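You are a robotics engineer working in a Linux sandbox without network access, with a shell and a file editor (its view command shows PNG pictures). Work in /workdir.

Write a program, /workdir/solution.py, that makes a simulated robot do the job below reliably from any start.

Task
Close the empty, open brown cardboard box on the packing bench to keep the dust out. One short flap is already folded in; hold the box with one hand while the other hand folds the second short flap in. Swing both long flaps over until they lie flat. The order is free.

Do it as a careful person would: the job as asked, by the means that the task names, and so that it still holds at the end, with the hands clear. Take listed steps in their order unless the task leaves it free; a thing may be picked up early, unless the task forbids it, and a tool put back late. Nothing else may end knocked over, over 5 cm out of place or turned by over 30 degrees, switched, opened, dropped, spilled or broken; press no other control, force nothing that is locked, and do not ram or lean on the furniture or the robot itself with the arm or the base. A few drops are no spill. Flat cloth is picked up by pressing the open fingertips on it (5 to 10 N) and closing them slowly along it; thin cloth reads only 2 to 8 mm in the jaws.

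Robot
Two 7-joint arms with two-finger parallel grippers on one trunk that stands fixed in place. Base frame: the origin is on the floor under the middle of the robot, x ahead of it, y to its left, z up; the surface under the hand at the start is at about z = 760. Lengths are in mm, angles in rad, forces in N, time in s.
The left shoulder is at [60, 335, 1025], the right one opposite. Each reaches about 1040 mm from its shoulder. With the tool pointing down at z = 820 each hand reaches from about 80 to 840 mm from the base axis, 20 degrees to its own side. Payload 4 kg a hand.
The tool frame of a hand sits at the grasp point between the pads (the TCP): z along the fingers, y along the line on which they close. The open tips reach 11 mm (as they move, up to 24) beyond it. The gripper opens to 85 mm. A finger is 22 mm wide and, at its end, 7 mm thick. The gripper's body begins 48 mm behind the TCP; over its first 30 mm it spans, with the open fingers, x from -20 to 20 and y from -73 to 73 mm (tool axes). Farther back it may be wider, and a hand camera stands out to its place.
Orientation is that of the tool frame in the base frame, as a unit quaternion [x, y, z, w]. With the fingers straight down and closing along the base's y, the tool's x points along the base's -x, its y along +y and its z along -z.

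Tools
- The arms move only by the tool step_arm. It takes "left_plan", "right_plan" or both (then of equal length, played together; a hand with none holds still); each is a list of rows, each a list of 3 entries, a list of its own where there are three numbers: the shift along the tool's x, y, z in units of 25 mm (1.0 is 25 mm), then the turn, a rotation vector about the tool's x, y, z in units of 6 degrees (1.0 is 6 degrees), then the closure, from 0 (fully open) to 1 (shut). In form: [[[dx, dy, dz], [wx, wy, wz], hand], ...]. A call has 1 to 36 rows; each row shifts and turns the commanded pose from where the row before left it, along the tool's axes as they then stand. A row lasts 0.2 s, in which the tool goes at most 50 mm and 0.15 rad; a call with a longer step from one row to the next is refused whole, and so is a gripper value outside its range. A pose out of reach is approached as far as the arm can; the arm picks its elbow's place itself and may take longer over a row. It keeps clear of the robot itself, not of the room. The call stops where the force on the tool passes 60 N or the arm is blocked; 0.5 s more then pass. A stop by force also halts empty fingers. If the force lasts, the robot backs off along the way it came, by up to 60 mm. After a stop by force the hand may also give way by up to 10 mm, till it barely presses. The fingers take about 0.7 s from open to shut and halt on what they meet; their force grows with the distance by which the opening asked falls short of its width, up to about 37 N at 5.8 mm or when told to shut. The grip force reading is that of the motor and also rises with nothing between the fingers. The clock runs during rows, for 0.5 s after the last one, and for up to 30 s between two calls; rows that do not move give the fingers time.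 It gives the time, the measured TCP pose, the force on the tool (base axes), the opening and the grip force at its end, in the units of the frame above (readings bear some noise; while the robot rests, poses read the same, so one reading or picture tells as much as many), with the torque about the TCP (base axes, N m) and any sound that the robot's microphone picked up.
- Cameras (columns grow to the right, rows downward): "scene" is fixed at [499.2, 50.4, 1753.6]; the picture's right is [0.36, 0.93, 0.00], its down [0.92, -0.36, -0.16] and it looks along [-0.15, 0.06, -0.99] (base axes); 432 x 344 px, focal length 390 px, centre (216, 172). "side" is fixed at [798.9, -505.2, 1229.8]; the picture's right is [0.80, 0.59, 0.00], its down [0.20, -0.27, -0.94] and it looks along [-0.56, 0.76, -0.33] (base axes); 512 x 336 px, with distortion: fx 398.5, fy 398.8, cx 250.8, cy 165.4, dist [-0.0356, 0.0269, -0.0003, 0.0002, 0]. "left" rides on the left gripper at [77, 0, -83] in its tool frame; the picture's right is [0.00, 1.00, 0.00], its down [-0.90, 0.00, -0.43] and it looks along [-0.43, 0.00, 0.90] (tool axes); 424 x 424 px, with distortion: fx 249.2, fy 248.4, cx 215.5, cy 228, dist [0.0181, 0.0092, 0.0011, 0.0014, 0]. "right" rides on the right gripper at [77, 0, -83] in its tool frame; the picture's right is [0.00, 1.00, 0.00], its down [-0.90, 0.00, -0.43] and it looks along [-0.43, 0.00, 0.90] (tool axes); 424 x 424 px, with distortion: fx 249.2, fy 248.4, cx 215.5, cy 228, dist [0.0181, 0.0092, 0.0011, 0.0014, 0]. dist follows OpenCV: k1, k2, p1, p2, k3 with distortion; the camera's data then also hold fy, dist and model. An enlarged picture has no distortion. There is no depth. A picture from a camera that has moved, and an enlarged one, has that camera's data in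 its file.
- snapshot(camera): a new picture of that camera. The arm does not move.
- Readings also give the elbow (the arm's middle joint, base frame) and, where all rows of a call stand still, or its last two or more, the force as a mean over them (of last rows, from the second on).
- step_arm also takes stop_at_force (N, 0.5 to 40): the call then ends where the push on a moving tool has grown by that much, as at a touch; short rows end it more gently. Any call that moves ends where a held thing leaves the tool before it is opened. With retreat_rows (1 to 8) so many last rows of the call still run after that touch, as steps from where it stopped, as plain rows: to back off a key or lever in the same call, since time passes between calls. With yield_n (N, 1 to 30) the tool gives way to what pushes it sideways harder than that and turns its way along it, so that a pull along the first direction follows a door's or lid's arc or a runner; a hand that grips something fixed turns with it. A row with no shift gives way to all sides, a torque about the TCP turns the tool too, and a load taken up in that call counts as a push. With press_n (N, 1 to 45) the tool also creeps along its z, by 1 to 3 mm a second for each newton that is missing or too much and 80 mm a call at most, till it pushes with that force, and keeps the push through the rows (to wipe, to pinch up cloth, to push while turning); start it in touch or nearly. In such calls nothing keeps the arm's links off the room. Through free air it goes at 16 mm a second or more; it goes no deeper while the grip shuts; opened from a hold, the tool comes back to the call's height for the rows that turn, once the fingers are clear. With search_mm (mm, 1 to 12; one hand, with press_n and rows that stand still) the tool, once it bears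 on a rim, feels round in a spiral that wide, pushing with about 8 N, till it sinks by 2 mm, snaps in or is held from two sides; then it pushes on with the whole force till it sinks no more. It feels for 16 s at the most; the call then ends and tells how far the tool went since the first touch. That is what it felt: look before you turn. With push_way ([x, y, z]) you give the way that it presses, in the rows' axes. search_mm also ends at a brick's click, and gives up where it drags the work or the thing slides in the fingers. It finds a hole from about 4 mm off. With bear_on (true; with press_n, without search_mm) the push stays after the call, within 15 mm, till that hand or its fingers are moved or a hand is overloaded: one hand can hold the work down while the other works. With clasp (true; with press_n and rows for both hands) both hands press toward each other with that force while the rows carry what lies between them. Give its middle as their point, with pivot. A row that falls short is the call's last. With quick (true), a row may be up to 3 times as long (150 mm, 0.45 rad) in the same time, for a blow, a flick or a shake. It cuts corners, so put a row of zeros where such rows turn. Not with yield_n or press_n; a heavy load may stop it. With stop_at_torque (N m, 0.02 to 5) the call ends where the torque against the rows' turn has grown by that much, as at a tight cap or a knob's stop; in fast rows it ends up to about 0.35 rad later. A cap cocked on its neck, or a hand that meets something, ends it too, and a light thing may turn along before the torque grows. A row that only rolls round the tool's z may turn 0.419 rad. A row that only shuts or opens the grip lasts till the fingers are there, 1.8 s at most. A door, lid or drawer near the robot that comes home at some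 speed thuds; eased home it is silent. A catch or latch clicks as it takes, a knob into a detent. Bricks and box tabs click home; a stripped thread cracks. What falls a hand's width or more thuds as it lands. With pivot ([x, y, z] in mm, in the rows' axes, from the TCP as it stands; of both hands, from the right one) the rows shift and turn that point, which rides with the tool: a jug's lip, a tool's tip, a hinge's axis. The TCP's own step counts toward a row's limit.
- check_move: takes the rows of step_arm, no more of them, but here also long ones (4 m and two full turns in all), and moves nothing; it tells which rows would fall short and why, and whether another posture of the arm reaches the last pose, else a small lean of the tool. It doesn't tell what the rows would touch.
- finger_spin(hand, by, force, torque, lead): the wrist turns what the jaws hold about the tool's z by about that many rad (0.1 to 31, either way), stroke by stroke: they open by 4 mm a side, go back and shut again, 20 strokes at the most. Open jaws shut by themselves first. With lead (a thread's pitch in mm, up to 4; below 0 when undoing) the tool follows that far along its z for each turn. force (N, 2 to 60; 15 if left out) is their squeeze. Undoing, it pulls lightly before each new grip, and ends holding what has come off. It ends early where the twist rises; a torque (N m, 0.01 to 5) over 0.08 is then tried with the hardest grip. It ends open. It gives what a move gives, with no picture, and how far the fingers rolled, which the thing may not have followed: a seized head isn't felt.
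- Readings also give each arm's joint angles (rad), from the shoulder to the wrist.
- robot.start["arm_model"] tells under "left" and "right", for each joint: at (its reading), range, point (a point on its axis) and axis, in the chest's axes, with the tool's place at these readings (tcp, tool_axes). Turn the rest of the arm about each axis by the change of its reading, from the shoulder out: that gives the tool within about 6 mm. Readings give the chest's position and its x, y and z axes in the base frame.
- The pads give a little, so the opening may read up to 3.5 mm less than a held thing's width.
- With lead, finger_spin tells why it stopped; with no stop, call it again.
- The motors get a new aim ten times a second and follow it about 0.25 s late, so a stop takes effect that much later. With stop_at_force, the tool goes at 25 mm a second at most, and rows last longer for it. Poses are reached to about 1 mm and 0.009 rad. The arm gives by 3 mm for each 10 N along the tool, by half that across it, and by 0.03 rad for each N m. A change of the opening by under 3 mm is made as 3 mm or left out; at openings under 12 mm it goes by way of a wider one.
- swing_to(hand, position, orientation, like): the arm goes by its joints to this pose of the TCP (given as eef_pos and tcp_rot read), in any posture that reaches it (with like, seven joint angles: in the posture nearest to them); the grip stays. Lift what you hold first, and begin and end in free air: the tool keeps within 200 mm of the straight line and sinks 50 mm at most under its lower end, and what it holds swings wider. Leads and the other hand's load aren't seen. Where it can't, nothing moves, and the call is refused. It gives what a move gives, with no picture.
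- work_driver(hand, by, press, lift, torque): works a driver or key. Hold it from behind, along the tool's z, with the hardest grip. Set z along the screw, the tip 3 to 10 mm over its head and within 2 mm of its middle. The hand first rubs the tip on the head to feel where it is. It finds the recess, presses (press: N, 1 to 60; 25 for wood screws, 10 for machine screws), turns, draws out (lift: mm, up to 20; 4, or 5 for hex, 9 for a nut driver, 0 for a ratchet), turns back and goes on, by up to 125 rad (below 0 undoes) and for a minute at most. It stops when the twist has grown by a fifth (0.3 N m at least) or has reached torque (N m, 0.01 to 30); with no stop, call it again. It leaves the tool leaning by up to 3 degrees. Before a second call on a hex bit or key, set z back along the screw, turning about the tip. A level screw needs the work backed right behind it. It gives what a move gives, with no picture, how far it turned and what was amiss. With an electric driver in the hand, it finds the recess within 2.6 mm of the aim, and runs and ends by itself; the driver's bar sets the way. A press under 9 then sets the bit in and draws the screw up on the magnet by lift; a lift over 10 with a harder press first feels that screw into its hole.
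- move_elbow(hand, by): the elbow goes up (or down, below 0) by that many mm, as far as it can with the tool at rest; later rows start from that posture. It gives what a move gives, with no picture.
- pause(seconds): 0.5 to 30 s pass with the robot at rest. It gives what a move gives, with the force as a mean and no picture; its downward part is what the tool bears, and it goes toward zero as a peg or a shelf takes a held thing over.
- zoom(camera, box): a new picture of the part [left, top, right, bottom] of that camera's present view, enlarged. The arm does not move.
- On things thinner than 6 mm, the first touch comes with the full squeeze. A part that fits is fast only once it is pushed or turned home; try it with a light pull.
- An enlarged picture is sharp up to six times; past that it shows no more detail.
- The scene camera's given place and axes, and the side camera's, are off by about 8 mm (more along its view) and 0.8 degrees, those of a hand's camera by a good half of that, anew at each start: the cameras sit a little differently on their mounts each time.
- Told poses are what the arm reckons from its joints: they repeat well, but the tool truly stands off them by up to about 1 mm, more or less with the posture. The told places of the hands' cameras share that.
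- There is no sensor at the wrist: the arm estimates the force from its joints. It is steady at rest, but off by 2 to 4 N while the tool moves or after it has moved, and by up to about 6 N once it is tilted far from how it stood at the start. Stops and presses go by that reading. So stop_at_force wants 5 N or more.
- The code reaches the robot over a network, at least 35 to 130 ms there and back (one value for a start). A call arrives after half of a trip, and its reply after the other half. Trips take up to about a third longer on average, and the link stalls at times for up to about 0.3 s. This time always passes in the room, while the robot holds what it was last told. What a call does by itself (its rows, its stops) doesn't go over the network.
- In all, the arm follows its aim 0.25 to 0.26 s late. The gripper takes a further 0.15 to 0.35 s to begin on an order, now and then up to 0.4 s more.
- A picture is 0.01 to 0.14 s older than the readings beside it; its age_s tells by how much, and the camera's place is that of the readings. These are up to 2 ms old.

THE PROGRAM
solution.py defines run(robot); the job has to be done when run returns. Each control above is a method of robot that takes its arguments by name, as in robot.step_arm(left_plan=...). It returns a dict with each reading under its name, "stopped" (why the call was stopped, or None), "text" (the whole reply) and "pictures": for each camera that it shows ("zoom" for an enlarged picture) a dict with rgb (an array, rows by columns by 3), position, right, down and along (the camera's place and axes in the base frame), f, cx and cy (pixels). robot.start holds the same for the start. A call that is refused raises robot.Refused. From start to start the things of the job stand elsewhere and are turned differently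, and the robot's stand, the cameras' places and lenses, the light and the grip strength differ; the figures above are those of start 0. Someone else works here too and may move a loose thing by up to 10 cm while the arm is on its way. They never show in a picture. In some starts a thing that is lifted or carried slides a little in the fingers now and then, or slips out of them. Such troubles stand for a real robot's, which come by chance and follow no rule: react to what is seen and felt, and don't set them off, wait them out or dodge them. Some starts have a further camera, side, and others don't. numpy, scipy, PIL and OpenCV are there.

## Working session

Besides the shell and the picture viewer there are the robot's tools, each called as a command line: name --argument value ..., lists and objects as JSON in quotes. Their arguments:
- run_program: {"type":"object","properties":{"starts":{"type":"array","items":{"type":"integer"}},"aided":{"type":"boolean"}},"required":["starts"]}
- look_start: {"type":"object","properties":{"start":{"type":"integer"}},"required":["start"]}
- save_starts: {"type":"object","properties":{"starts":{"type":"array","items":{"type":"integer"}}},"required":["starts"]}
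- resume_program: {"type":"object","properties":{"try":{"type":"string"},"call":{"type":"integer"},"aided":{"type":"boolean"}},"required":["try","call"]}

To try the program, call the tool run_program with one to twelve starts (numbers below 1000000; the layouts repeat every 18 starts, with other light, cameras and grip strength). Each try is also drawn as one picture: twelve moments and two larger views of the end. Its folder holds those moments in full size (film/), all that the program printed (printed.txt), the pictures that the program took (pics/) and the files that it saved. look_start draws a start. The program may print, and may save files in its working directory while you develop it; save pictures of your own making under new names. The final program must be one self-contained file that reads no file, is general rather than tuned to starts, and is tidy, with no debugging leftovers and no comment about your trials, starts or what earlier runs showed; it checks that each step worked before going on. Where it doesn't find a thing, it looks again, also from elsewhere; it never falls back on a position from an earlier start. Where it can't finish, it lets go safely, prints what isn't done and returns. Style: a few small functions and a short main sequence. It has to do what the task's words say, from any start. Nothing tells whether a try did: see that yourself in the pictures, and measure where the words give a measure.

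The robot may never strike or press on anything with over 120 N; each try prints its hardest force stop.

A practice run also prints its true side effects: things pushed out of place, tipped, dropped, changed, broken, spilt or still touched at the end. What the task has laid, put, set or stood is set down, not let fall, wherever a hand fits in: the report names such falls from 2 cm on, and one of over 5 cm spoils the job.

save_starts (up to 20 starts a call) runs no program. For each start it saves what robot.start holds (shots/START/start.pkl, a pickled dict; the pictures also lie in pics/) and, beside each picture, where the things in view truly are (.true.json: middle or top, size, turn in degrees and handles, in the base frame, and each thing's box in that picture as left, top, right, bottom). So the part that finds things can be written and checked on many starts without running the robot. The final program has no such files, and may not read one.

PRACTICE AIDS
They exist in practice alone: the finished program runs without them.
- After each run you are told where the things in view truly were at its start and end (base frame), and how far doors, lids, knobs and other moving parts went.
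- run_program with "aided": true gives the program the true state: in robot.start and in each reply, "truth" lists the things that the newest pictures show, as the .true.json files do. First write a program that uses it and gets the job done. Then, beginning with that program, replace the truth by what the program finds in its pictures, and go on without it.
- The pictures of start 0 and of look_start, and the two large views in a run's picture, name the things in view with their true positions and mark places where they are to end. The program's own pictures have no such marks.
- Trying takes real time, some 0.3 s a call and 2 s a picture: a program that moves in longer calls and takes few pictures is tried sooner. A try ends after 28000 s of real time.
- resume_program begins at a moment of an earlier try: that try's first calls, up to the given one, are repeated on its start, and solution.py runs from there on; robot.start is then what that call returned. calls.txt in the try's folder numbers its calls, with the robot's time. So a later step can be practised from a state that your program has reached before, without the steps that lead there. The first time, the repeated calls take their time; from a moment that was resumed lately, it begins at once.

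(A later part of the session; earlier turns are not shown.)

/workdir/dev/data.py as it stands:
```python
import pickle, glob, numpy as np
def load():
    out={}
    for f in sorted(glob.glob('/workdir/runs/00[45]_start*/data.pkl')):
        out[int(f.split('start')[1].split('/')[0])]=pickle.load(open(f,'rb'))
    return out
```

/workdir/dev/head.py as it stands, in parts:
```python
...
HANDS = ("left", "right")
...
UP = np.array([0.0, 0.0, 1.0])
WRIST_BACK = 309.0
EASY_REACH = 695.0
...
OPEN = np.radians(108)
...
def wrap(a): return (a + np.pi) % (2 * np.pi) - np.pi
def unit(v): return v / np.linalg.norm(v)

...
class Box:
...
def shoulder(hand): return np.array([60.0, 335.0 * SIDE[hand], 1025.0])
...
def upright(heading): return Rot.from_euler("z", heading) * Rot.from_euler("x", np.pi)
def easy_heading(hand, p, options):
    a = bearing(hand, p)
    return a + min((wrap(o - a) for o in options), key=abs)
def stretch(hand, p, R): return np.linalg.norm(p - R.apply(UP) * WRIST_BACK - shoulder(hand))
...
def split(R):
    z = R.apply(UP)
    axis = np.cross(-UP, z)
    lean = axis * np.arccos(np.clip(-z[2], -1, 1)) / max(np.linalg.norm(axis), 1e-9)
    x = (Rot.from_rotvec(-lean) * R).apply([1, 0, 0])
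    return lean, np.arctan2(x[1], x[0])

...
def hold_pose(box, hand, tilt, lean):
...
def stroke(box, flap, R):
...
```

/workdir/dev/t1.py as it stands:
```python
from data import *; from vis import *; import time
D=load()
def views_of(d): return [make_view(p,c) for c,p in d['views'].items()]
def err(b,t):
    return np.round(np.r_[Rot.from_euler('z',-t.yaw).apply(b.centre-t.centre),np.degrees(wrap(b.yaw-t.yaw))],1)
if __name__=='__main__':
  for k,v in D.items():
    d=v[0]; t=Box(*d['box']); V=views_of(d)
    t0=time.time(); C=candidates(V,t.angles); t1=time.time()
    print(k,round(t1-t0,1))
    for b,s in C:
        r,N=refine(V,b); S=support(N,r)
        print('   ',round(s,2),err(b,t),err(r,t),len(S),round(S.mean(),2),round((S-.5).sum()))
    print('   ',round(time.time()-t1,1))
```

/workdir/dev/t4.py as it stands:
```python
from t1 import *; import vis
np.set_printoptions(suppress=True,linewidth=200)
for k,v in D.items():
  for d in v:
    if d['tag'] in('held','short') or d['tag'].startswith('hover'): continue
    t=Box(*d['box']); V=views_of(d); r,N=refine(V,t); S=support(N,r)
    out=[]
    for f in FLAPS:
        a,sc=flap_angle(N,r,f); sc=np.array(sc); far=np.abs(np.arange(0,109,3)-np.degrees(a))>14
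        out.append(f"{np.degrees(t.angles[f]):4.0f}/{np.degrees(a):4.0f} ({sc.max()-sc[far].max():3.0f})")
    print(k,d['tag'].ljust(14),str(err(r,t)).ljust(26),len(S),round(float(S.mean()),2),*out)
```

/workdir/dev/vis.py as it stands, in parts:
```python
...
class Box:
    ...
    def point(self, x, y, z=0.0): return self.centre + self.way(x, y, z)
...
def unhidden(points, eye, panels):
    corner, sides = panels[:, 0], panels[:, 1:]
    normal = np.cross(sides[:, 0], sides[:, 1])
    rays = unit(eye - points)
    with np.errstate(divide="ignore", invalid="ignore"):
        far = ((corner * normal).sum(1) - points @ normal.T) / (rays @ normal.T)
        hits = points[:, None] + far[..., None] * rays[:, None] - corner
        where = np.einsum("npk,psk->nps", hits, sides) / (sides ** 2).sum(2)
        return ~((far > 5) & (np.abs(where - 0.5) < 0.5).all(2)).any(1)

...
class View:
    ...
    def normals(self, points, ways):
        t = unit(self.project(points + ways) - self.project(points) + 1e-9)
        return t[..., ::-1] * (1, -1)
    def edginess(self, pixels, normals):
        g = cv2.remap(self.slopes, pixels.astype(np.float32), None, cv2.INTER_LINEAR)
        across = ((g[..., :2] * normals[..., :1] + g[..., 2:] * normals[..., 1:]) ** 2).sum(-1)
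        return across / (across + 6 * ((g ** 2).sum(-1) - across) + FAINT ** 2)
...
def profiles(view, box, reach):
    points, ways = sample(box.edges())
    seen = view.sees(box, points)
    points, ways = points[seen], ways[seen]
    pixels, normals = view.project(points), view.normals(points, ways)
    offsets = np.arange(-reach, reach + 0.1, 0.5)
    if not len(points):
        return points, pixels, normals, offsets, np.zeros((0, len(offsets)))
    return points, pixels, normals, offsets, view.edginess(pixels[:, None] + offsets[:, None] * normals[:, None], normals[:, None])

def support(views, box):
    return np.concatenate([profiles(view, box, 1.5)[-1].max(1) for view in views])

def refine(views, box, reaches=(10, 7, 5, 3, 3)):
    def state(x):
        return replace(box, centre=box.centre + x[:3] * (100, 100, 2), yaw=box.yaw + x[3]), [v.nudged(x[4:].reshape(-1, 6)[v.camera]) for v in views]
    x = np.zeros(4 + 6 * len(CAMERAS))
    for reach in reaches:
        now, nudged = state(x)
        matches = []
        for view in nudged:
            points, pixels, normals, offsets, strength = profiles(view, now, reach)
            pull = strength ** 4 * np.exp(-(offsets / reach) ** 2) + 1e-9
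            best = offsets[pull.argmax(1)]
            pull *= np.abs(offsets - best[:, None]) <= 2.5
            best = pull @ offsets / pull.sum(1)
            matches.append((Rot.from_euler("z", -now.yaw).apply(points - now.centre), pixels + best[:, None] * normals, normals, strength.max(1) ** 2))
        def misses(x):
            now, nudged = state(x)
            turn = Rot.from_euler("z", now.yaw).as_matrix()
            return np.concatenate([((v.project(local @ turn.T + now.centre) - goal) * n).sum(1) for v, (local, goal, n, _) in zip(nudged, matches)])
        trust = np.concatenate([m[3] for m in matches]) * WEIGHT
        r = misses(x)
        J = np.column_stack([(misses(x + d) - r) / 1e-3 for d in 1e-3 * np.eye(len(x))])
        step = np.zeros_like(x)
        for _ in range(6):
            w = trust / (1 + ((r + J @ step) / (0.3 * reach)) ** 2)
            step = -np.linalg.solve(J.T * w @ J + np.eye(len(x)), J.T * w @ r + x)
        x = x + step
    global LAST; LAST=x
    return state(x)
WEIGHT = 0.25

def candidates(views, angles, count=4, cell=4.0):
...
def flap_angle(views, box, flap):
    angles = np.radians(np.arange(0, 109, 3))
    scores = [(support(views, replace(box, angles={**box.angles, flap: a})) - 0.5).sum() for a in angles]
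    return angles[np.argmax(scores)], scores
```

View /tmp/a.png

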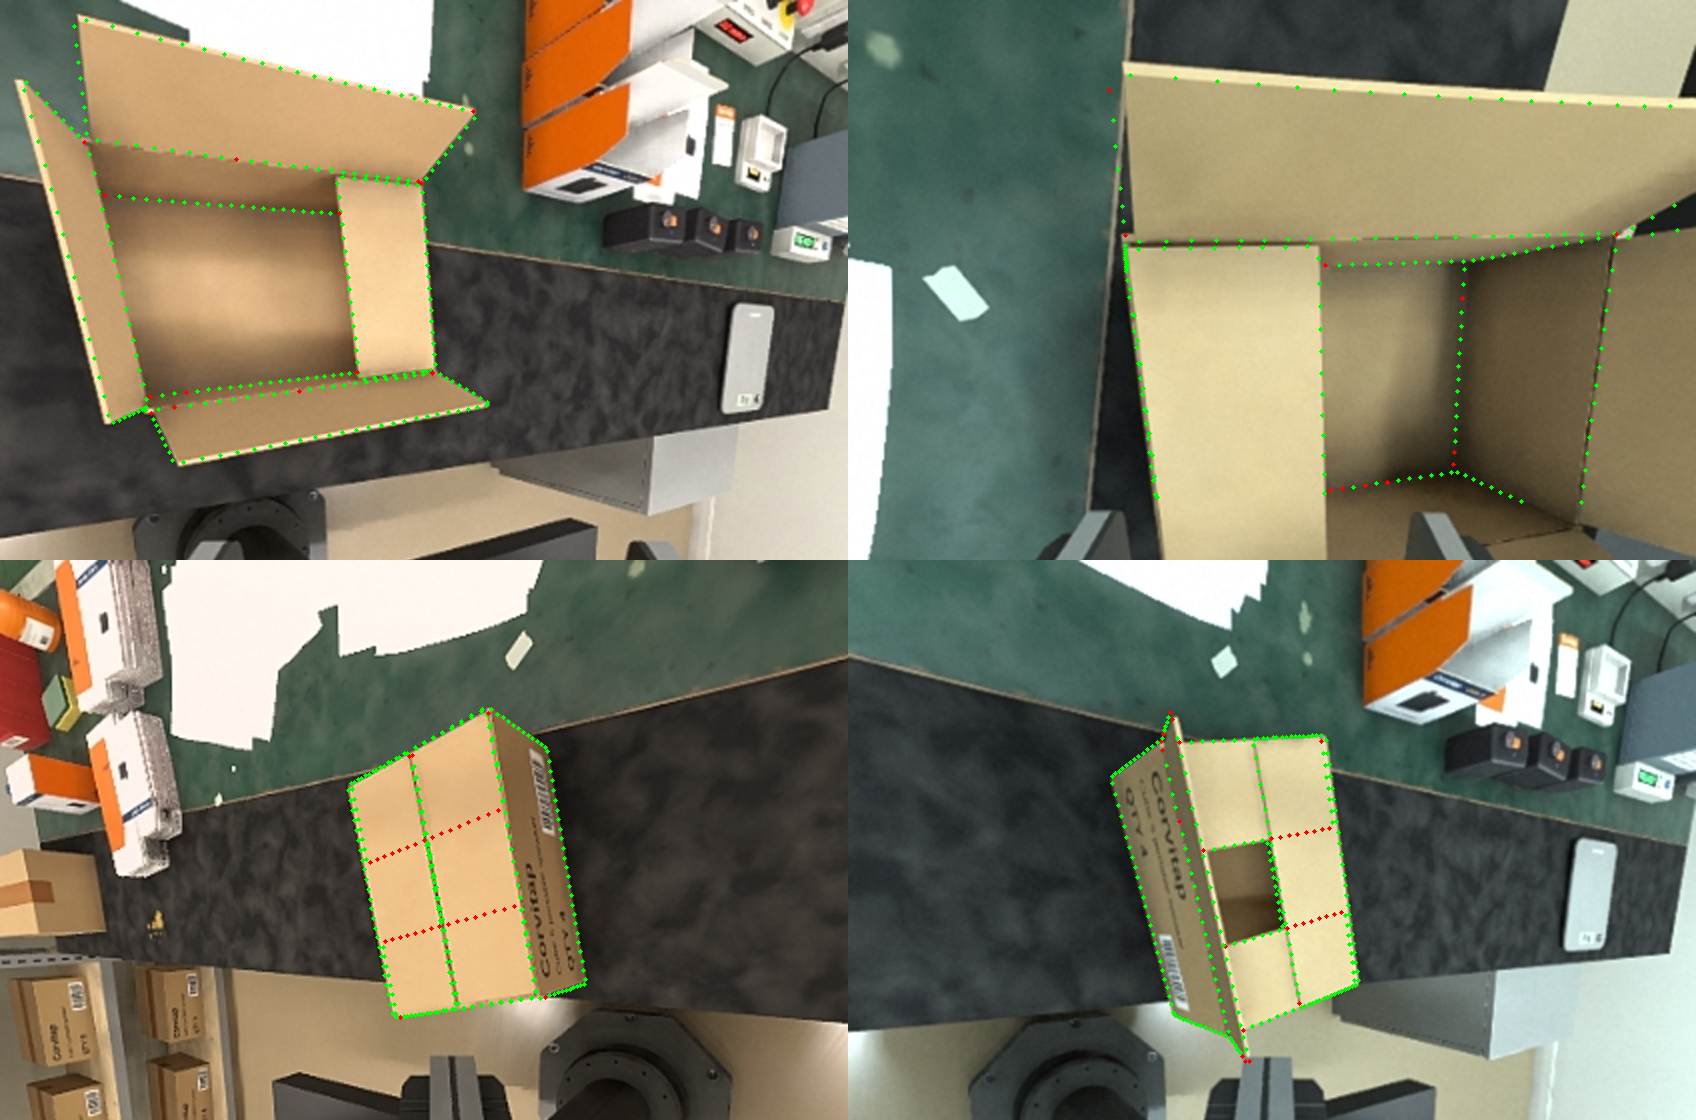

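```bash
cd /workdir/dev; sed -i 's/(far > 5)/(far > 2.5)/' vis.py; python t4.py | grep -E "long B|end" | cut -c1-140 | head -30; for s in 19 20 21 22 33; do echo == $s; cat ../runs/005_start$s/printed.txt | head -5;  sed -n '/# touch/,/# short/p' ../runs/005_start$s/log.txt | cut -c1-250; done
```

```text
16 before long B  [1.1 0.  2.9 0.6]          724 0.89   -0/   0 ( 25)   -0/   0 ( 27)   -0/   0 ( 46)  108/ 108 ( 51)
16 end            [ 0.2 -1.4  3.2  0.6]      649 0.93   -0/   0 (  8)   -0/   0 ( 17)   -0/   0 ( 55)   -0/   3 ( 35)
17 before long B  [-1.7  2.8  3.3  0.4]      649 0.87   -0/   0 ( 18)   -0/   0 ( 14)   -0/   0 ( 38)  108/ 108 ( 73)
17 end            [-1.2  1.3  4.1  0.3]      519 0.89   -0/   0 (  6)   -0/   0 (  1)   -0/   0 ( 49)   -0/   0 ( 48)
19 before long B  [-0.3 -0.8  0.3  0.1]      718 0.85   -0/   0 ( 21)   -0/   0 ( 26)   -0/   0 ( 11)  108/ 108 ( 66)
19 end            [-1.3 -0.2  0.7  0.1]      552 0.89   -0/   0 ( 12)   -0/   0 ( 16)   -0/   0 ( 15)   -0/   0 ( 29)
20 before long B  [6.5 2.8 0.2 0.1]          641 0.89   -0/   0 ( 22)   -0/   0 ( 25)   -0/   0 ( 41)  108/ 108 ( 66)
20 end            [6.6 1.1 1.  0. ]          513 0.93   -0/   0 ( 10)   -0/   0 (  4)   -0/   0 ( 55)   -0/   0 ( 47)
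21 before long B  [ 3.7 -0.5  0.4  0.1]      740 0.88   -0/   0 ( 17)   -0/   0 ( 20)   -0/   3 ( 25)  108/ 108 ( 69)
21 end            [ 3.4 -0.6  1.2  0.1]      597 0.9   -0/  90 (  1)   -0/   0 ( 14)   -0/   3 ( 42)   -0/   0 ( 48)
22 before long B  [-0.2 -5.9 -0.4 -0.5]      761 0.86   -0/   0 ( 16)   -0/   0 ( 18)   -0/   0 ( 26)  108/ 108 ( 67)
22 end            [-0.  -5.5 -0.  -0.3]      613 0.88   -0/   0 (  7)   -0/   0 ( 11)   -0/   0 ( 31)   -0/   0 ( 24)
23 before long B  [3.5 4.5 2.3 0.2]          843 0.88   -0/   0 ( 45)   63/  60 ( 42)   88/  90 ( 79)  108/ 108 ( 76)
23 end            [ 2.   4.9  2.7 -0.3]      851 0.81   -0/   3 ( 30)   63/  60 ( 31)   88/  87 ( 67)   88/  87 ( 69)
24 before long B  [-0.3  1.9  0.6  0.5]      739 0.86   -0/   0 ( 27)   -0/   0 ( 23)   -0/   0 ( 34)  108/ 108 ( 59)
24 end            [-0.8  1.8  1.1  0.6]      598 0.89   -0/   0 ( 11)   -0/   0 ( 16)   -0/   0 ( 30)   -0/   0 ( 47)
25 before long B  [-1.4 -7.   1.5 -0.4]      721 0.86   -0/   0 ( 24)   -0/   0 ( 26)   -0/   0 (  8)  108/ 108 ( 52)
25 end            [-2.7 -6.3  1.7 -0.4]      554 0.91   -0/   0 ( 15)   -0/   0 (  8)   -0/   0 (  8)   -0/   0 ( 12)
26 before long B  [-1.2 -2.7  1.1 -0. ]      770 0.87   -0/   0 ( 23)   -0/   0 ( 25)   -0/   0 ( 32)  108/ 108 ( 76)
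26 end            [-2.3 -2.4  1.8  0. ]      636 0.89   -0/   0 ( 19)   -0/   0 ( 16)   -0/   0 ( 38)   -0/   0 ( 41)
27 before long B  [ 2.9 -6.3  1.4 -0.1]      736 0.88   -0/   0 ( 26)   -0/   0 ( 17)   -0/   0 ( 46)  108/ 108 ( 71)
27 end            [ 2.3 -6.8  2.  -0.2]      638 0.91   -0/   0 ( 16)   -0/   0 ( 21)   -0/   0 ( 45)   -0/   0 ( 38)
29 before long B  [ 0.1 -5.1  3.1 -0.1]      685 0.87   -0/   0 ( 26)   -0/   0 ( 19)   -0/   0 ( 29)  108/ 108 ( 46)
29 end            [-0.1 -4.3  4.5 -0.1]      554 0.9   -0/   0 ( 15)   -0/   0 ( 12)   -0/   0 ( 25)   -0/   0 ( 12)
31 before long B  [-2.9 -0.9  2.5  0.2]      705 0.87   -0/   0 ( 24)   -0/   0 ( 17)   -0/   0 ( 31)  108/ 108 ( 67)
31 end            [-3.1 -2.8  3.2  0.2]      557 0.9   -0/   0 (  1)   -0/ 105 (  4)   -0/   0 ( 44)   -0/   0 ( 35)
33 before long B  [-0.5 -0.7  0.8  0.4]      741 0.87   -0/   0 ( 18)   -0/   0 ( 24)   -0/   6 ( 43)  108/ 108 ( 68)
33 end            [ 0.4 -0.3  1.8  0. ]      582 0.89   -0/   0 ( 15)   -0/   0 ( 17)   -0/   6 ( 56)   -0/   0 ( 39)
== 19
hold right [20.  0.] 556.4013295740147
# touch
13.8 [525. 129.] -84.9 [ -0. 108. 108. 108.] ('l', [508.0, 310.0, 1008.8], [2.3, 1.2, 0.3], 0.0, 28.8) ('r', [522.1, 20.9, 890.0], [-2.0, -1.6, 6.0], 66.8, 1.3) 
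# height err -1.3
15.7 [525. 129.] -84.9 [ -0. 108. 108. 108.] ('l', [508.1, 310.0, 1008.8], [2.3, 1.2, 0.3], 0.0, 29.0) ('r', [523.2, 29.7, 891.1], [0.8, -1.4, 3.3], 66.8, 1.0) 
# press
17.9 [525. 130.] -84.9 [ -0. 108. 108. 108.] ('l', [507.8, 309.9, 1008.9], [2.3, 1.2, 0.3], 0.0, 29.5) ('r', [523.0, 30.9, 889.9], [-2.7, -3.9, 15.5], 68.0, 9.8) 
19.8 [527. 135.] -84.9 [ -0. 108. 108. 108.] ('l', [508.1, 310.0, 1008.7], [2.0, 1.0, 0.3], 0.0, 29.3) ('r', [525.5, 32.5, 891.8], [0.6, -1.5, 3.4], 62.8, 0.8) stopped in row 6 (right hand): the held thing left the tool;
21.5 [527. 135.] -85.0 [ -0. 108. 108. 108.] ('l', [507.8, 309.9, 1008.9], [2.0, 1.0, 0.3], 0.0, 29.4) ('r', [525.6, 32.2, 891.8], [-2.3, -4.9, 15.0], 60.5, 10.1) 
# held
23.9 [527. 135.] -85.0 [ -0. 108. 108. 108.] ('l', [511.3, 315.6, 971.1], [2.3, -0.2, 1.1], 0.0, 29.2) ('r', [525.6, 32.2, 891.8], [-2.2, -4.9, 15.0], 60.5, 9.7) 
26.6 [527. 135.] -84.9 [ -0.    8.7 108.  108. ] ('l', [520.3, 206.0, 919.2], [3.2, -0.7, -0.2], 0.0, 29.1) ('r', [525.7, 32.3, 891.8], [-2.3, -5.0, 15.2], 60.5, 10.8) 
# press
28.8 [527. 135.] -84.9 [ -0.  -0. 108. 108.] ('l', [520.2, 205.6, 910.6], [1.2, 0.6, 8.1], 0.0, 27.0) ('r', [525.7, 32.3, 891.8], [-2.5, -3.9, 16.2], 60.5, 10.3) 
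30.1 [527. 135.] -84.9 [ -0.   -0.  108.1 108.1] ('l', [520.6, 204.8, 1016.0], [1.9, -1.7, -1.9], 0.0, 29.2) ('r', [525.8, 32.4, 891.8], [-2.6, -3.6, 16.2], 60.5, 10.1) 
# short
== 20
hold left [16. 10.] 683.2681347246001
# touch
14.3 [502.  -6.] 12.6 [ -0. 108. 108. 108.] ('l', [606.2, 22.2, 894.4], [4.1, 0.5, 6.4], 67.5, 2.5) ('r', [324.2, -44.9, 1009.4], [-0.2, 1.9, 1.8], 0.0, 17.2) 
# height err -1.3
16.3 [499.  -7.] 12.7 [ -0. 108. 108. 108.] ('l', [592.7, 20.3, 894.2], [1.9, 3.3, 2.5], 68.0, 0.8) ('r', [324.3, -44.8, 1009.4], [-0.2, 1.9, 1.8], 0.0, 17.0) 
# press
18.5 [499.  -7.] 12.7 [ -0. 108. 108. 108.] ('l', [591.6, 19.5, 892.2], [-0.4, 3.6, 16.1], 71.1, 9.9) ('r', [324.0, -44.8, 1009.5], [-0.1, 1.8, 1.8], 0.0, 16.8) 
20.7 [499.  -7.] 12.7 [ -0. 108. 108. 108.] ('l', [593.0, 20.2, 893.2], [3.4, 2.7, 15.6], 68.3, 10.1) ('r', [324.1, -44.8, 1009.4], [-0.1, 1.9, 1.9], 0.0, 16.9) 
# held
23.0 [499.  -7.] 12.7 [ -0. 108. 108. 108.] ('l', [593.0, 20.2, 893.2], [3.5, 2.7, 15.6], 68.3, 10.4) ('r', [321.6, -47.3, 971.1], [0.9, 2.1, 3.4], 0.0, 17.3) 
25.8 [499.  -7.] 12.7 [ -0.    8.1 108.  108. ] ('l', [593.0, 20.2, 893.2], [3.5, 2.6, 15.8], 68.3, 10.2) ('r', [429.7, -22.6, 919.0], [-1.0, 1.6, 1.6], 0.0, 17.1) 
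# press
28.0 [499.  -7.] 12.7 [ -0.  -0. 108. 108.] ('l', [593.0, 20.1, 893.2], [3.8, 2.5, 15.5], 68.3, 9.6) ('r', [430.1, -22.5, 910.4], [-0.7, 0.9, 8.1], 0.0, 11.5) 
29.1 [499.  -7.] 12.7 [ -0.  -0. 108. 108.] ('l', [593.0, 20.1, 893.2], [3.4, 2.6, 15.8], 68.3, 10.1) ('r', [429.7, -23.2, 1017.6], [0.5, 3.0, 0.2], 0.0, 16.6) 
# short
== 21
hold left [16. 10.] 683.1971999147025
# touch
13.7 [537. -83.] 32.8 [ -0. 108. 108. 108.] ('l', [624.1, -20.3, 894.5], [0.4, 0.2, 3.9], 66.9, 1.0) ('r', [384.5, -181.3, 1009.1], [1.0, -2.5, -0.1], 0.0, 26.2) 
# height err -1.2
15.7 [534. -85.] 32.8 [ -0. 108. 108. 108.] ('l', [612.8, -28.0, 895.0], [1.7, -0.9, 0.7], 66.4, 0.4) ('r', [384.6, -181.3, 1009.0], [1.0, -2.4, -0.1], 0.0, 26.9) 
# press
17.9 [534. -85.] 32.8 [ -0. 108. 108. 108.] ('l', [613.6, -27.5, 893.3], [-0.9, 1.5, 15.8], 68.3, 6.1) ('r', [383.9, -181.2, 1009.3], [1.0, -2.5, -0.1], 0.0, 26.7) 
20.1 [534. -85.] 32.6 [ -0. 108. 108. 108.] ('l', [613.6, -28.1, 894.2], [-1.3, 1.4, 16.3], 65.2, 14.2) ('r', [383.9, -181.2, 1009.3], [1.0, -2.4, -0.1], 0.0, 26.8) 
22.3 [534. -85.] 32.6 [ -0. 108. 108. 108.] ('l', [615.8, -26.6, 896.2], [1.8, 1.5, 15.9], 60.5, 8.1) ('r', [384.0, -181.1, 1009.3], [1.0, -2.5, -0.1], 0.0, 26.4) 
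# held
24.7 [534. -85.] 32.6 [ -0. 108. 108. 108.] ('l', [615.7, -26.7, 896.3], [1.7, 1.3, 16.0], 60.5, 8.9) ('r', [380.9, -183.1, 970.7], [1.4, -1.0, -0.2], 0.0, 26.8) 
27.4 [534. -85.] 32.6 [ -0.    9.8 108.  108. ] ('l', [615.7, -26.7, 896.3], [1.5, 1.3, 16.2], 60.5, 8.5) ('r', [474.6, -123.4, 921.0], [1.3, -1.2, 0.1], 0.0, 27.2) 
# press
29.6 [534. -85.] 32.6 [ -0.   -0.  108.1 108. ] ('l', [615.7, -26.7, 896.3], [1.8, 1.1, 15.9], 60.5, 8.0) ('r', [474.6, -123.1, 910.5], [0.6, -3.0, 7.9], 0.0, 22.4) 
31.0 [534. -85.] 32.6 [ -0.   -0.  108.1 108.1] ('l', [615.7, -26.7, 896.3], [1.4, 1.2, 16.1], 60.5, 8.2) ('r', [474.2, -123.6, 1016.2], [1.2, -2.4, -2.4], 0.0, 26.3) 
# short
== 22
hold left [20.  0.] 336.33029990045856
# touch
13.6 [459. 106.] 115.8 [ -0. 108. 108. 108.] ('l', [400.7, 198.2, 897.1], [0.8, 0.8, 3.0], 66.4, 0.1) ('r', [537.5, -58.8, 1008.4], [1.7, 0.5, 0.9], 0.0, 24.1) 
# height err 5.8
15.7 [461. 103.] 115.7 [ -0. 108. 108. 108.] ('l', [406.5, 187.3, 900.3], [-0.2, 2.4, 3.2], 66.4, 0.3) ('r', [537.5, -58.8, 1008.4], [1.8, 0.5, 0.9], 0.0, 24.6) 
# press
18.4 [461. 103.] 115.8 [ -0. 108. 108. 108.] ('l', [406.8, 187.3, 889.3], [-3.0, 1.5, 16.9], 67.2, 6.2) ('r', [537.3, -58.8, 1008.5], [1.8, 0.4, 0.9], 0.0, 24.2) 
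20.6 [461. 103.] 115.9 [ -0. 108. 108. 108.] ('l', [407.1, 187.4, 889.8], [-1.6, 2.5, 16.6], 65.5, 16.3) ('r', [537.3, -58.8, 1008.5], [1.9, 0.4, 0.9], 0.0, 24.1) 
22.9 [462. 101.] 115.7 [ -0. 108. 108. 108.] ('l', [407.7, 187.7, 890.7], [-1.8, 2.8, 15.9], 62.7, 17.6) ('r', [537.3, -58.8, 1008.5], [1.9, 0.4, 0.8], 0.0, 23.6) 
# held
26.1 [463. 101.] 115.6 [ -0. 108. 108. 108.] ('l', [408.0, 187.6, 890.7], [-2.0, 2.4, 16.5], 62.7, 17.9) ('r', [542.1, -60.8, 971.5], [-1.0, -0.5, 1.9], 0.0, 23.8) 
28.9 [463. 101.] 115.6 [ -0.    8.7 108.  108. ] ('l', [408.1, 187.5, 890.7], [-0.9, 2.0, 15.5], 62.7, 17.9) ('r', [491.8, 38.3, 919.3], [1.4, -0.4, 0.9], 0.0, 24.0) 
# press
31.1 [463. 101.] 115.7 [ -0.  -0. 108. 108.] ('l', [408.0, 187.4, 890.9], [-0.6, 2.0, 15.3], 62.7, 17.7) ('r', [492.0, 38.2, 909.7], [1.4, -0.4, 8.8], 0.0, 20.0) 
33.1 [463. 101.] 115.7 [ -0.   -0.  108.1 108.1] ('l', [408.0, 187.3, 890.9], [-0.8, 1.9, 15.5], 62.7, 17.6) ('r', [493.7, 38.4, 1015.1], [1.1, 0.0, -1.6], 0.0, 23.4) 
# short
== 33
hold left [14. 18.] 662.374790664171
# touch
12.8 [ 586. -136.] 47.0 [ -0. 108. 108. 108.] ('l', [659.0, -57.5, 896.8], [1.6, 1.4, 6.8], 66.8, 1.8) ('r', [461.3, -268.3, 1008.8], [0.1, -0.9, -0.1], 0.0, 24.6) 
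# height err -1.3
14.8 [ 584. -139.] 47.1 [ -0. 108. 108. 108.] ('l', [648.9, -67.8, 897.4], [-1.2, 1.8, 1.1], 66.8, 0.3) ('r', [461.3, -268.3, 1008.7], [0.1, -0.8, -0.1], 0.0, 25.4) 
# press
16.9 [ 584. -139.] 47.1 [ -0. 108. 108. 108.] ('l', [648.6, -68.8, 895.4], [-4.3, 4.4, 16.6], 69.6, 7.8) ('r', [461.0, -268.2, 1008.9], [0.1, -0.9, 0.0], 0.0, 24.9) 
18.9 [ 584. -139.] 47.0 [ -0. 108. 108. 108.] ('l', [649.4, -67.4, 896.5], [-3.6, 4.3, 16.3], 66.0, 9.2) ('r', [461.0, -268.1, 1008.9], [0.0, -0.9, 0.0], 0.0, 24.7) 
# held
21.1 [ 584. -139.] 47.0 [ -0. 108. 108. 108.] ('l', [649.4, -67.4, 896.5], [-3.5, 4.3, 16.2], 65.6, 8.6) ('r', [460.2, -271.7, 970.8], [-0.6, -1.8, -0.1], 0.0, 25.5) 
23.9 [ 584. -139.] 47.0 [ -0.   10.1 108.  108. ] ('l', [649.5, -67.4, 896.6], [-3.5, 4.3, 16.3], 65.6, 8.4) ('r', [536.4, -190.9, 920.5], [0.4, -1.7, 0.2], 0.0, 25.2) 
# press
26.1 [ 584. -139.] 47.0 [ -0.  -0. 108. 108.] ('l', [649.5, -67.4, 896.6], [-3.2, 4.0, 16.1], 65.6, 8.6) ('r', [536.3, -190.4, 910.3], [-2.0, 0.0, 7.6], 0.0, 21.1) 
28.0 [ 584. -139.] 46.9 [ -0.  -0. 108. 108.] ('l', [649.5, -67.5, 896.6], [-3.7, 4.3, 16.1], 65.6, 8.7) ('r', [536.3, -189.7, 1015.3], [0.7, -1.5, -3.0], 0.0, 24.9) 
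# short
```

```bash
cd /workdir; cat dev/e4.py; cat runs/006_start23/printed.txt | cut -c1-600
```

```text
def LOG(*a): pass
def run(robot):
    rig=Rig(robot)
    box=Box(np.array([487,-124,886.5]),np.radians(-31),{})
    rig.move({h:watch_pose(h,np.array([500,0,880.])) for h in HANDS})
    H,p,R=plan_hold(box); F=HANDS[H=='left']
    path=plan_fold(box,'short',F)
    rig.opening={H:HOLD_OPENING,F:0.}
    rig.move({H:(p+UP*125,R),F:path[0]})
    def chk():
        hp=rig.line(H,(p+UP*20,R)); fp=[path[0]]*len(hp)+rig.line(F,path[2])+path[3:]; hp+=hp[-1:]*(len(fp)-len(hp))
        r=robot.check_move(**{H+'_plan':rig.rows(H,hp),F+'_plan':rig.rows(F,fp)})
        print({k:v for k,v in r.items() if k not in ('arm_model','pictures','truth')})
    chk()
    for h in HANDS:
        print(rig.state['time_s'],rig.state[h+'_elbow'])
        r=robot.move_elbow(hand=h,by=150); rig.state.update(r); print(r['text'][:200].replace('\n','|'),r['stopped'],r[h+'_elbow'],r[h+'_joint angles'])
    chk()
    try:
        r=robot.move_elbow(hand=H,by=150); print(r['text'][:200].replace('\n','|'),r['stopped'],r[H+'_elbow'])
    except robot.Refused as e: print('refused',e)
hold right [20.  0.] 631.1580917921619
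{'stopped': None, 'text': 'left hand would fall short: row 8, 9, 10, 11, 12 (row 8: the arm would meet the other arm; short by 6.0 mm and 0.0 rad; another posture of the arm reaches the last pose)', 'left hand would fall short': 'row 8, 9, 10, 11, 12 (row 8: the arm would meet the other arm; short by 6.0 mm and 0.0 rad; another posture of the arm reaches the last pose)'}
11.2 [206.9, 242.1, 1409.1]
time_s: 12.8|left_eef_pos: [331.6, -30.4, 1008.3]|left_tcp_rot: [-0.494, 0.87, 0.001, -0.001]|left_wrist_force: [3.0, 1.9, 0.5]|left_torque: [-0.3, 0.21, 0.11]|left_gripper_width: 0.0|left_finger_forc None [180.2, 227.0, 1415.0] [0.744, 0.389, -0.255, 1.51, 0.098, 1.258, 1.096]
12.8 [353.9, -201.0, 1297.0]
time_s: 14.7|left_eef_pos: [331.7, -30.4, 1008.3]|left_tcp_rot: [-0.494, 0.87, 0.001, -0.001]|left_wrist_force: [3.1, 2.1, 0.5]|left_torque: [-0.33, 0.22, 0.08]|left_gripper_width: 0.0|left_finger_for None [351.1, -259.0, 1321.1] [0.258, 0.785, 0.323, 0.85, -0.421, 1.824, 0.99]
{'stopped': None, 'text': 'every row is in reach', 'every row is in reach': ''}
time_s: 15.8|left_eef_pos: [331.6, -30.4, 1008.2]|left_tcp_rot: [-0.494, 0.87, 0.001, -0.001]|left_wrist_force: [3.1, 1.8, 0.5]|left_torque: [-0.31, 0.24, 0.09]|left_gripper_width: 0.0|left_finger_for None [351.1, -259.0, 1321.1]
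```

```bash
cd /workdir/dev; cat > p1.py <<'EOF'
import json,glob
exec(open('head.py').read())
def layouts():
    out={}
    for k in range(18):
        T={}
        for f in glob.glob(f'/workdir/shots/{k}/pics/*.true.json'):
            t=json.load(open(f)); t=t.get('things',t) if isinstance(t,dict) else t
            T.update({x['name'].split()[0]:x for x in t if 'master' in x['name']})
        a,c=(np.array(T[n]['pivot']) for n in ('right','left'))
        out[k]=(np.r_[T['master']['centre'][:2],886.5],np.arctan2(*(a-c)[1::-1]))
    return out
def seg(a,b,n=15): return np.linspace(a,b,n)
def arm(h,p,R):
    w=p-R.apply(UP)*WRIST_BACK
    return np.vstack([seg(shoulder(h),w)[:,:2]])
if __name__=='__main__':
  for k,(c,yaw) in layouts().items():
    box=Box(c,yaw,{})
    rel=np.degrees(wrap(yaw-np.arctan2(c[1],c[0])))
    s=f'{k:2d} {np.round(c[:2])} yaw {np.degrees(yaw):5.0f} rel {rel:5.0f} '
    for H in HANDS:
        F=HANDS[H=='left']
        for tilt,lean in [(20, 0), (16, 0), (16, 10), (14, 18), (12, 25), (12, 32),(0,20),(-15,20),(-30,20)]:
            p,R=hold_pose(box,H,*np.radians([tilt,lean]))
            if stretch(H,p,R)<EASY_REACH: break
        hinge,inward=box.hinge('short'); out=np.arctan2(-inward[1],-inward[0])
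        Q=Rot.from_rotvec(unit(np.cross(UP,shoulder(F)-hinge))*np.radians(15))*upright(easy_heading(F,hinge,[out,out+np.pi/2,out-np.pi/2]))
        path=stroke(box,'short',Q)
        cl=min(np.linalg.norm(arm(H,p,R)[:,None]-arm(F,*q)[None],axis=2).min() for q in (path[0],path[-1]))
        near=min(np.linalg.norm((q[0]-q[1].apply(UP)*WRIST_BACK-shoulder(F))[:2]) for q in path)
        s+=f' | {H[0]} {tilt:3d},{lean:2d} st {stretch(H,p,R):4.0f} cl {cl:4.0f} Fnear {near:4.0f}'
    print(s)
EOF
python p1.py
```

```text
 0 [486.  44.] yaw  -103 rel  -108  | l  20, 0 st  638 cl    2 Fnear  549 | r  20, 0 st  435 cl  303 Fnear  394
 1 [525. 129.] yaw   -85 rel   -99  | l  20, 0 st  652 cl   14 Fnear  625 | r  20, 0 st  556 cl  312 Fnear  364
 2 [502.  -6.] yaw    13 rel    13  | l  16,10 st  683 cl  261 Fnear  306 | r  12,32 st  690 cl  246 Fnear  378
 3 [537. -83.] yaw    33 rel    42  | l  16,10 st  683 cl  309 Fnear  273 | r   0,20 st  664 cl   15 Fnear  524
 4 [459. 106.] yaw   116 rel   103  | l  20, 0 st  336 cl  306 Fnear  468 | r  16,10 st  666 cl   14 Fnear  440
 5 [ 487. -124.] yaw   -31 rel   -17  | l -15,20 st  646 cl  189 Fnear  323 | r  20, 0 st  631 cl  254 Fnear  369
 6 [414. -44.] yaw  -118 rel  -112  | l  20, 0 st  633 cl    5 Fnear  443 | r  20, 0 st  308 cl  299 Fnear  405
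 7 [479.  91.] yaw   -88 rel   -98  | l  20, 0 st  639 cl    7 Fnear  569 | r  20, 0 st  492 cl  316 Fnear  331
 8 [521. -77.] yaw  -122 rel  -114  | l  20, 0 st  695 cl   12 Fnear  511 | r  20, 0 st  380 cl  289 Fnear  524
 9 [449. 146.] yaw    49 rel    31  | l  20, 0 st  544 cl  290 Fnear  351 | r -15,20 st  663 cl  166 Fnear  332
10 [461.  63.] yaw    71 rel    63  | l  20, 0 st  489 cl  337 Fnear  324 | r   0,20 st  647 cl   15 Fnear  431
11 [ 507. -169.] yaw    85 rel   104  | l  20, 0 st  559 cl  306 Fnear  347 | r  20, 0 st  612 cl   11 Fnear  645
12 [481.  13.] yaw   -78 rel   -79  | l  16,10 st  681 cl   20 Fnear  505 | r  20, 0 st  499 cl  336 Fnear  324
13 [416. 144.] yaw     6 rel   -13  | l  20, 0 st  610 cl  189 Fnear  407 | r  12,25 st  671 cl  297 Fnear  188
14 [ 527. -131.] yaw   -85 rel   -71  | l -15,20 st  634 cl   18 Fnear  460 | r  20, 0 st  498 cl  329 Fnear  449
15 [ 586. -136.] yaw    47 rel    60  | l  14,18 st  662 cl  316 Fnear  322 | r  12,32 st  693 cl   29 Fnear  629
16 [ 609. -178.] yaw   -48 rel   -32  | l -30,20 st  707 cl    9 Fnear  433 | r  16, 0 st  688 cl  258 Fnear  485
17 [538.  22.] yaw    -8 rel   -11  | l   0,20 st  656 cl  210 Fnear  400 | r  12,25 st  678 cl  281 Fnear  328
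```

```bash
cd /workdir/dev; sed -i 's/x\[:3\] \* (100, 100, 2)/x[:3] * (100, 100, 0.01)/' vis.py; cat > t5.py <<'EOF'
from t1 import *; import vis
np.set_printoptions(suppress=True,linewidth=200)
rng=np.random.default_rng(0)
for tag in ('hover','held','hover long A','hover long B'):
  print(tag)
  for k,v in D.items():
    d=[x for x in v if x['tag']==tag][0]; t=Box(*d['box']); V=views_of(d)
    good=[];bad=[]
    for i in range(4):
        b=replace(t,centre=t.centre+np.r_[rng.normal(size=2)*5,0],yaw=t.yaw+rng.normal()*.01)
        r,N=refine(V,b); good.append((support(N[:2],r).mean(),support(N,r).mean(),np.linalg.norm(r.centre-t.centre)))
    for dx,dy in [(20,0),(-20,0),(0,20),(0,-20),(35,0),(-35,0),(0,35),(0,-35),(80,0),(-80,0),(40,40)]:
        b=replace(t,centre=t.point(dx,dy))
        r,N=refine(V,b)
        if np.linalg.norm(r.centre-t.centre)>9: bad.append((support(N[:2],r).mean(),support(N,r).mean(),dx,dy,np.linalg.norm(r.centre-t.centre),np.linalg.norm(r.centre-b.centre)))
    good=np.array(good)
    print(k,len(support(N[:2],t)),np.round(good.min(0)[:2],2),round(good[:,2].max(),1),len(bad),np.round(max(bad),2))
EOF
python t5.py
```

```text
hover
16 319 [0.81 0.82] 2.5 8 [  0.68   0.63 -20.     0.    10.3    9.87]
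17 252 [0.72 0.75] 6.0 10 [  0.64   0.72 -20.     0.    11.32   8.69]
19 326 [0.8 0.8] 0.6 8 [  0.63   0.71 -20.     0.    13.88   6.16]
20 300 [0.83 0.79] 4.6 10 [  0.75   0.66 -20.     0.     9.47  10.69]
21 302 [0.83 0.75] 4.1 9 [  0.74   0.64 -20.     0.    10.06  10.04]
22 330 [0.79 0.81] 1.6 7 [  0.63   0.6  -35.     0.    15.75  19.6 ]
23 332 [0.78 0.77] 4.0 9 [  0.75   0.74 -20.     0.    13.66   6.79]
24 323 [0.86 0.83] 1.6 8 [  0.77   0.78 -20.     0.    11.54   8.87]
25 318 [0.81 0.77] 6.2 9 [  0.58   0.64 -20.     0.    15.56   7.38]
26 331 [0.78 0.75] 4.2 10 [  0.77   0.74 -20.     0.    10.25  10.13]
27 327 [0.77 0.7 ] 4.5 9 [  0.68   0.75 -20.     0.    12.83   9.51]
29 328 [0.75 0.81] 3.6 8 [  0.67   0.76 -20.     0.     9.87  10.48]
31 320 [0.81 0.69] 1.5 9 [  0.72   0.64 -20.     0.    10.62   9.39]
33 276 [0.88 0.68] 5.0 8 [  0.68   0.62 -35.     0.    16.94  18.27]
held
16 232 [0.78 0.78] 4.3 9 [  0.55   0.55   0.   -20.     9.8   10.81]
17 193 [0.65 0.65] 2.5 10 [ 0.51  0.51 20.    0.   21.97  3.39]
19 211 [0.6 0.6] 5.0 10 [  0.54   0.54 -20.     0.    17.79   2.25]
20 182 [0.65 0.65] 7.7 9 [ 0.49  0.49  0.   35.   13.16 22.11]
21 208 [0.81 0.81] 4.5 11 [ 0.68  0.68  0.   20.    9.9  10.42]
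22 210 [0.55 0.55] 9.5 10 [  0.55   0.55 -20.     0.    14.67   5.4 ]
23 218 [0.69 0.69] 6.1 10 [ 0.52  0.52 35.    0.   34.75  2.74]
24 206 [0.67 0.67] 7.6 9 [  0.6    0.6  -20.     0.    15.69   4.32]
25 207 [0.47 0.47] 17.6 11 [  0.63   0.63   0.   -20.    13.29   6.71]
26 207 [0.52 0.52] 6.4 10 [  0.54   0.54   0.   -20.    10.98   9.63]
27 206 [0.6 0.6] 6.6 9 [ 0.56  0.56 20.    0.   20.45  1.58]
29 202 [0.48 0.48] 8.4 9 [  0.5    0.5    0.   -35.    44.29   9.31]
31 199 [0.51 0.51] 6.5 10 [ 0.53  0.53 35.    0.   32.64  2.52]
33 183 [0.78 0.78] 5.0 9 [  0.6    0.6  -20.     0.    15.8    5.15]
hover long A
16 408 [0.87 0.87] 4.6 8 [  0.82   0.82   0.   -35.    16.68  18.35]
17 379 [0.83 0.83] 2.6 8 [  0.8    0.8    0.   -20.    12.26   7.77]
19 428 [0.87 0.87] 4.7 9 [  0.81   0.81   0.   -20.    15.72   4.91]
20 381 [0.85 0.85] 5.3 7 [ 0.76  0.76  0.   20.   18.31  5.66]
21 404 [0.88 0.88] 3.7 8 [  0.84   0.84   0.   -20.    14.55   5.9 ]
22 422 [0.85 0.85] 3.6 9 [  0.79   0.79   0.   -20.    18.68   3.02]
23 418 [0.87 0.87] 3.3 8 [  0.81   0.81   0.   -20.    13.73   7.36]
24 411 [0.89 0.89] 4.0 8 [  0.79   0.79   0.   -20.     9.48  10.7 ]
25 425 [0.87 0.87] 4.7 7 [  0.78   0.78   0.   -20.    15.39   6.87]
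26 415 [0.9 0.9] 5.6 8 [  0.83   0.83   0.   -20.    18.1    4.41]
27 430 [0.8 0.8] 5.8 8 [  0.88   0.88   0.   -20.    11.21   9.94]
29 353 [0.89 0.89] 7.2 7 [  0.74   0.74   0.   -35.    16.09  18.92]
31 385 [0.88 0.88] 4.4 9 [  0.83   0.83   0.   -20.    15.64   4.64]
33 390 [0.88 0.88] 4.8 8 [  0.82   0.82   0.   -20.    13.66   7.42]
hover long B
16 355 [0.88 0.88] 1.8 6 [ 0.6   0.6  80.    0.   81.82  1.95]
17 355 [0.83 0.83] 4.9 9 [  0.83   0.83 -20.     0.     9.58  10.65]
19 282 [0.86 0.86] 2.0 8 [  0.79   0.79   0.   -20.     9.57  10.52]
20 370 [0.89 0.89] 6.7 9 [ 0.73  0.73  0.   20.   12.59 11.45]
21 395 [0.89 0.89] 2.3 7 [ 0.79  0.79  0.   20.   16.08  4.34]
22 403 [0.88 0.88] 6.4 9 [ 0.78  0.78  0.   20.   11.33  9.83]
23 406 [0.86 0.86] 6.2 7 [ 0.79  0.79  0.   20.   17.84  3.44]
24 391 [0.82 0.82] 2.8 10 [ 0.77  0.77  0.   20.   15.62  4.43]
25 288 [0.85 0.85] 4.8 7 [  0.82   0.82   0.   -35.     9.29  26.61]
26 387 [0.87 0.87] 4.8 9 [ 0.79  0.79  0.   35.   16.82 18.87]
27 393 [0.79 0.79] 5.8 9 [ 0.76  0.76  0.   20.   14.05  9.44]
29 375 [0.82 0.82] 3.8 8 [  0.7    0.7    0.   -20.    15.24   5.73]
31 366 [0.83 0.83] 2.7 9 [  0.82   0.82 -20.     0.    11.76   8.27]
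33 396 [0.85 0.85] 2.3 8 [ 0.7   0.7   0.   20.   15.51  4.52]
```

```bash
cd /workdir/dev; python - <<'EOF'
s=open('vis.py').read()
s=s.replace("""    offsets = np.arange(-reach, reach + 0.1, 0.5)
""","""    offsets = np.arange(-reach, reach + 0.1, 0.75)
    scale = view.lens[0] / ((points - view.eye) @ view.axes[:, 2:])
""")
s=s.replace("return points, pixels, normals, offsets, view.edginess(pixels[:, None] + offsets[:, None] * normals[:, None], normals[:, None])",
 "return points, pixels, normals * scale, offsets, view.edginess(pixels[:, None] + offsets[:, None] * (normals * scale)[:, None], normals[:, None])")
s=s.replace("profiles(view, box, 1.5)","profiles(view, box, 2.25)")
s=s.replace("reaches=(10, 7, 5, 3, 3)","reaches=(21, 15, 12, 9, 6, 4.5, 4.5)")
s=s.replace("<= 2.5\n","<= 4\n")
s=s.replace("pixels + best[:, None] * normals, normals,","pixels + best[:, None] * normals, normals / (normals ** 2).sum(1, keepdims=True),")
s=s.replace("WEIGHT = 0.25","WEIGHT = 0.1")
open('vis.py','w').write(s)
EOF
cat > t5.py <<'EOF'
from t1 import *; import vis
np.set_printoptions(suppress=True,linewidth=200)
rng=np.random.default_rng(0)
def locate(V,b,C):
    R=[refine(V,g) for g in [b]+[c for c,_ in C if np.cos(c.yaw-b.yaw)>0]]
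    return max(R,key=lambda r:(support(r[1],r[0])-.5).sum())
for tag in ('survey','hover','held','hover long A','hover long B','end'):
  print(tag); E=[]
  for k,v in D.items():
    d=[x for x in v if x['tag']==tag][0]; t=Box(*d['box']); V=views_of(d); C=candidates(V,t.angles,4)
    good=[];bad=[]
    for i in range(3):
        b=replace(t,centre=t.centre+np.r_[rng.normal(size=2)*6,0],yaw=t.yaw+rng.normal()*.01)
        r,N=locate(V,b,C); good.append((support(N[:2],r).mean(),support(N,r).mean(),np.linalg.norm(r.centre-t.centre))); E.append(err(r,t))
    for dx,dy in [(-20,0),(0,20),(35,0),(0,-35),(-80,0),(40,40)]:
        b=replace(t,centre=t.point(dx,dy))
        r,N=locate(V,b,C)
        if np.linalg.norm(r.centre-t.centre)>10: bad.append(np.round((support(N[:2],r).mean(),support(N,r).mean(),dx,dy,np.linalg.norm(r.centre-t.centre),np.linalg.norm(r.centre-b.centre)),2))
    good=np.array(good)
    print(k,np.round(good.min(0)[:2],2),round(good[:,2].max(),1),*bad[:2])
  print('rms',np.sqrt((np.array(E)**2).mean(0)))
EOF
time python t5.py
```

```text
survey
16 [0.87 0.87] 1.7
17 [0.87 0.84] 1.6
19 [0.87 0.84] 0.7
20 [0.87 0.86] 8.1
21 [0.88 0.87] 6.0
22 [0.82 0.82] 5.3
23 [0.85 0.85] 5.9
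24 [0.85 0.84] 3.0
25 [0.83 0.81] 3.5
26 [0.88 0.86] 2.7
27 [0.85 0.85] 9.6
29 [0.87 0.82] 5.2
31 [0.87 0.85] 4.2
33 [0.85 0.84] 2.8
rms [3.01393589 3.91523277 0.         0.34016803]
hover
16 [0.87 0.85] 2.5
17 [0.8  0.78] 2.4
19 [0.84 0.81] 1.0
20 [0.85 0.8 ] 4.2
21 [0.88 0.77] 2.9
22 [0.85 0.83] 1.2
23 [0.87 0.81] 2.9
24 [0.9  0.84] 0.9
25 [0.85 0.79] 5.7
26 [0.87 0.79] 3.0
27 [0.87 0.85] 4.9
29 [0.81 0.84] 3.7
31 [0.83 0.69] 1.1
33 [0.9  0.83] 4.0
rms [1.99194808 2.51097591 0.         0.38729833]
held
16 [0.85 0.85] 2.7
17 [0.77 0.77] 2.8
19 [0.82 0.82] 2.1
20 [0.83 0.83] 3.2
21 [0.89 0.89] 2.3
22 [0.83 0.83] 1.3
23 [0.84 0.84] 3.7
24 [0.89 0.89] 1.7
25 [0.86 0.86] 8.2
26 [0.85 0.85] 4.4
27 [0.83 0.83] 6.4
29 [0.79 0.79] 3.0
31 [0.8 0.8] 1.8
33 [0.9 0.9] 5.3
rms [2.02425765 3.38054659 0.         0.62962574]
hover long A
16 [0.88 0.88] 1.7
17 [0.88 0.88] 3.1
19 [0.87 0.87] 2.7
20 [0.89 0.89] 5.0
21 [0.91 0.91] 2.5
22 [0.85 0.85] 3.6
23 [0.86 0.86] 3.1
24 [0.9 0.9] 1.4
25 [0.86 0.86] 5.0
26 [0.9 0.9] 5.8
27 [0.9 0.9] 5.7
29 [0.88 0.88] 7.1
31 [0.9 0.9] 0.9
33 [0.9 0.9] 4.2
rms [2.92444541 2.82560571 0.         0.34606633]
hover long B
16 [0.89 0.89] 2.7
17 [0.87 0.87] 1.6
19 [0.85 0.85] 2.0
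20 [0.88 0.88] 6.7
21 [0.89 0.89] 1.7
22 [0.89 0.89] 5.3
23 [0.87 0.87] 2.6
24 [0.85 0.85] 1.2
25 [0.84 0.84] 4.7
26 [0.87 0.87] 3.7
27 [0.86 0.86] 6.8
29 [0.88 0.88] 2.5
31 [0.87 0.87] 2.1
33 [0.85 0.85] 2.9
rms [2.83641289 2.48380469 0.         0.27902893]
end
16 [0.91 0.93] 1.5
17 [0.92 0.89] 2.0
19 [0.89 0.88] 1.8
20 [0.93 0.92] 6.8
21 [0.92 0.9 ] 3.4
22 [0.9  0.88] 5.6
23 [0.77 0.81] 5.2
24 [0.87 0.89] 1.8
25 [0.88 0.91] 6.9
26 [0.9  0.89] 3.9
27 [0.89 0.9 ] 7.2
29 [0.87 0.89] 4.2
31 [0.94 0.89] 4.7
33 [0.88 0.89] 0.5
rms [2.62351999 3.63704485 0.         0.31547394]
real	2m45.567s
user	2m44.961s
sys	0m0.744s
```

```bash
cd /workdir/dev; cat > t6.py <<'EOF'
from t1 import *; import vis
np.set_printoptions(suppress=True,linewidth=200)
rng=np.random.default_rng(0)
def locate(V,b):
    R=[refine(V,g) for g in [b]+[c for c,_ in candidates(V,b.angles,4) if np.cos(c.yaw-b.yaw)>0]]
    return max(R,key=lambda r:(support(r[1],r[0])-.5).sum())
for tag,flap in (('survey','short'),('before long A','short'),('before long A','long A'),('before long B','long A'),('before long B','long B'),('end','long B')):
  print(tag,flap); out=[]
  for k,v in D.items():
    d=[x for x in v if x['tag']==tag][0]; t=Box(*d['box']); V=views_of(d)
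    b=replace(t,centre=t.centre+np.r_[rng.normal(size=2)*6,0],angles={**t.angles,flap:0. if t.angles[flap]>.5 else OPEN})
    r,N=locate(V,b); a,_=flap_angle(N,r,flap)
    out.append((round(np.linalg.norm(r.centre-t.centre)),round(np.degrees(a-t.angles[flap]))))
  print(out)
EOF
time python t6.py
```

```text
survey short
[(1, 0), (1, 0), (1, 0), (7, 0), (7, 0), (5, 0), (6, 0), (3, 0), (3, 0), (2, 0), (9, 0), (5, 0), (4, -3), (3, 0)]
before long A short
[(1, 0), (2, 0), (1, 0), (7, 0), (4, 3), (5, 0), (4, -3), (4, 3), (5, 0), (3, 0), (7, 0), (4, 0), (2, 0), (1, 0)]
before long A long A
[(1, 0), (2, 0), (0, 0), (7, 0), (4, 0), (5, 0), (5, 0), (3, -3), (6, -3), (4, -3), (7, 0), (5, 0), (3, 0), (1, -3)]
before long B long A
[(1, 0), (3, 0), (2, 0), (7, 0), (4, 3), (6, 0), (5, 2), (2, 0), (7, 0), (3, 0), (8, 0), (6, 0), (3, 0), (1, 6)]
before long B long B
[(3, 0), (2, 0), (1, 0), (7, 0), (4, 0), (8, 0), (5, 0), (1, 0), (8, 0), (4, 0), (8, 0), (7, 0), (5, 0), (3, 0)]
end long B
[(1, 3), (2, 0), (2, 0), (6, 0), (3, 0), (5, 0), (6, 2), (2, 0), (7, 0), (3, 0), (7, 0), (3, 0), (5, 0), (1, 0)]
real	1m19.637s
user	1m19.033s
sys	0m0.772s
```

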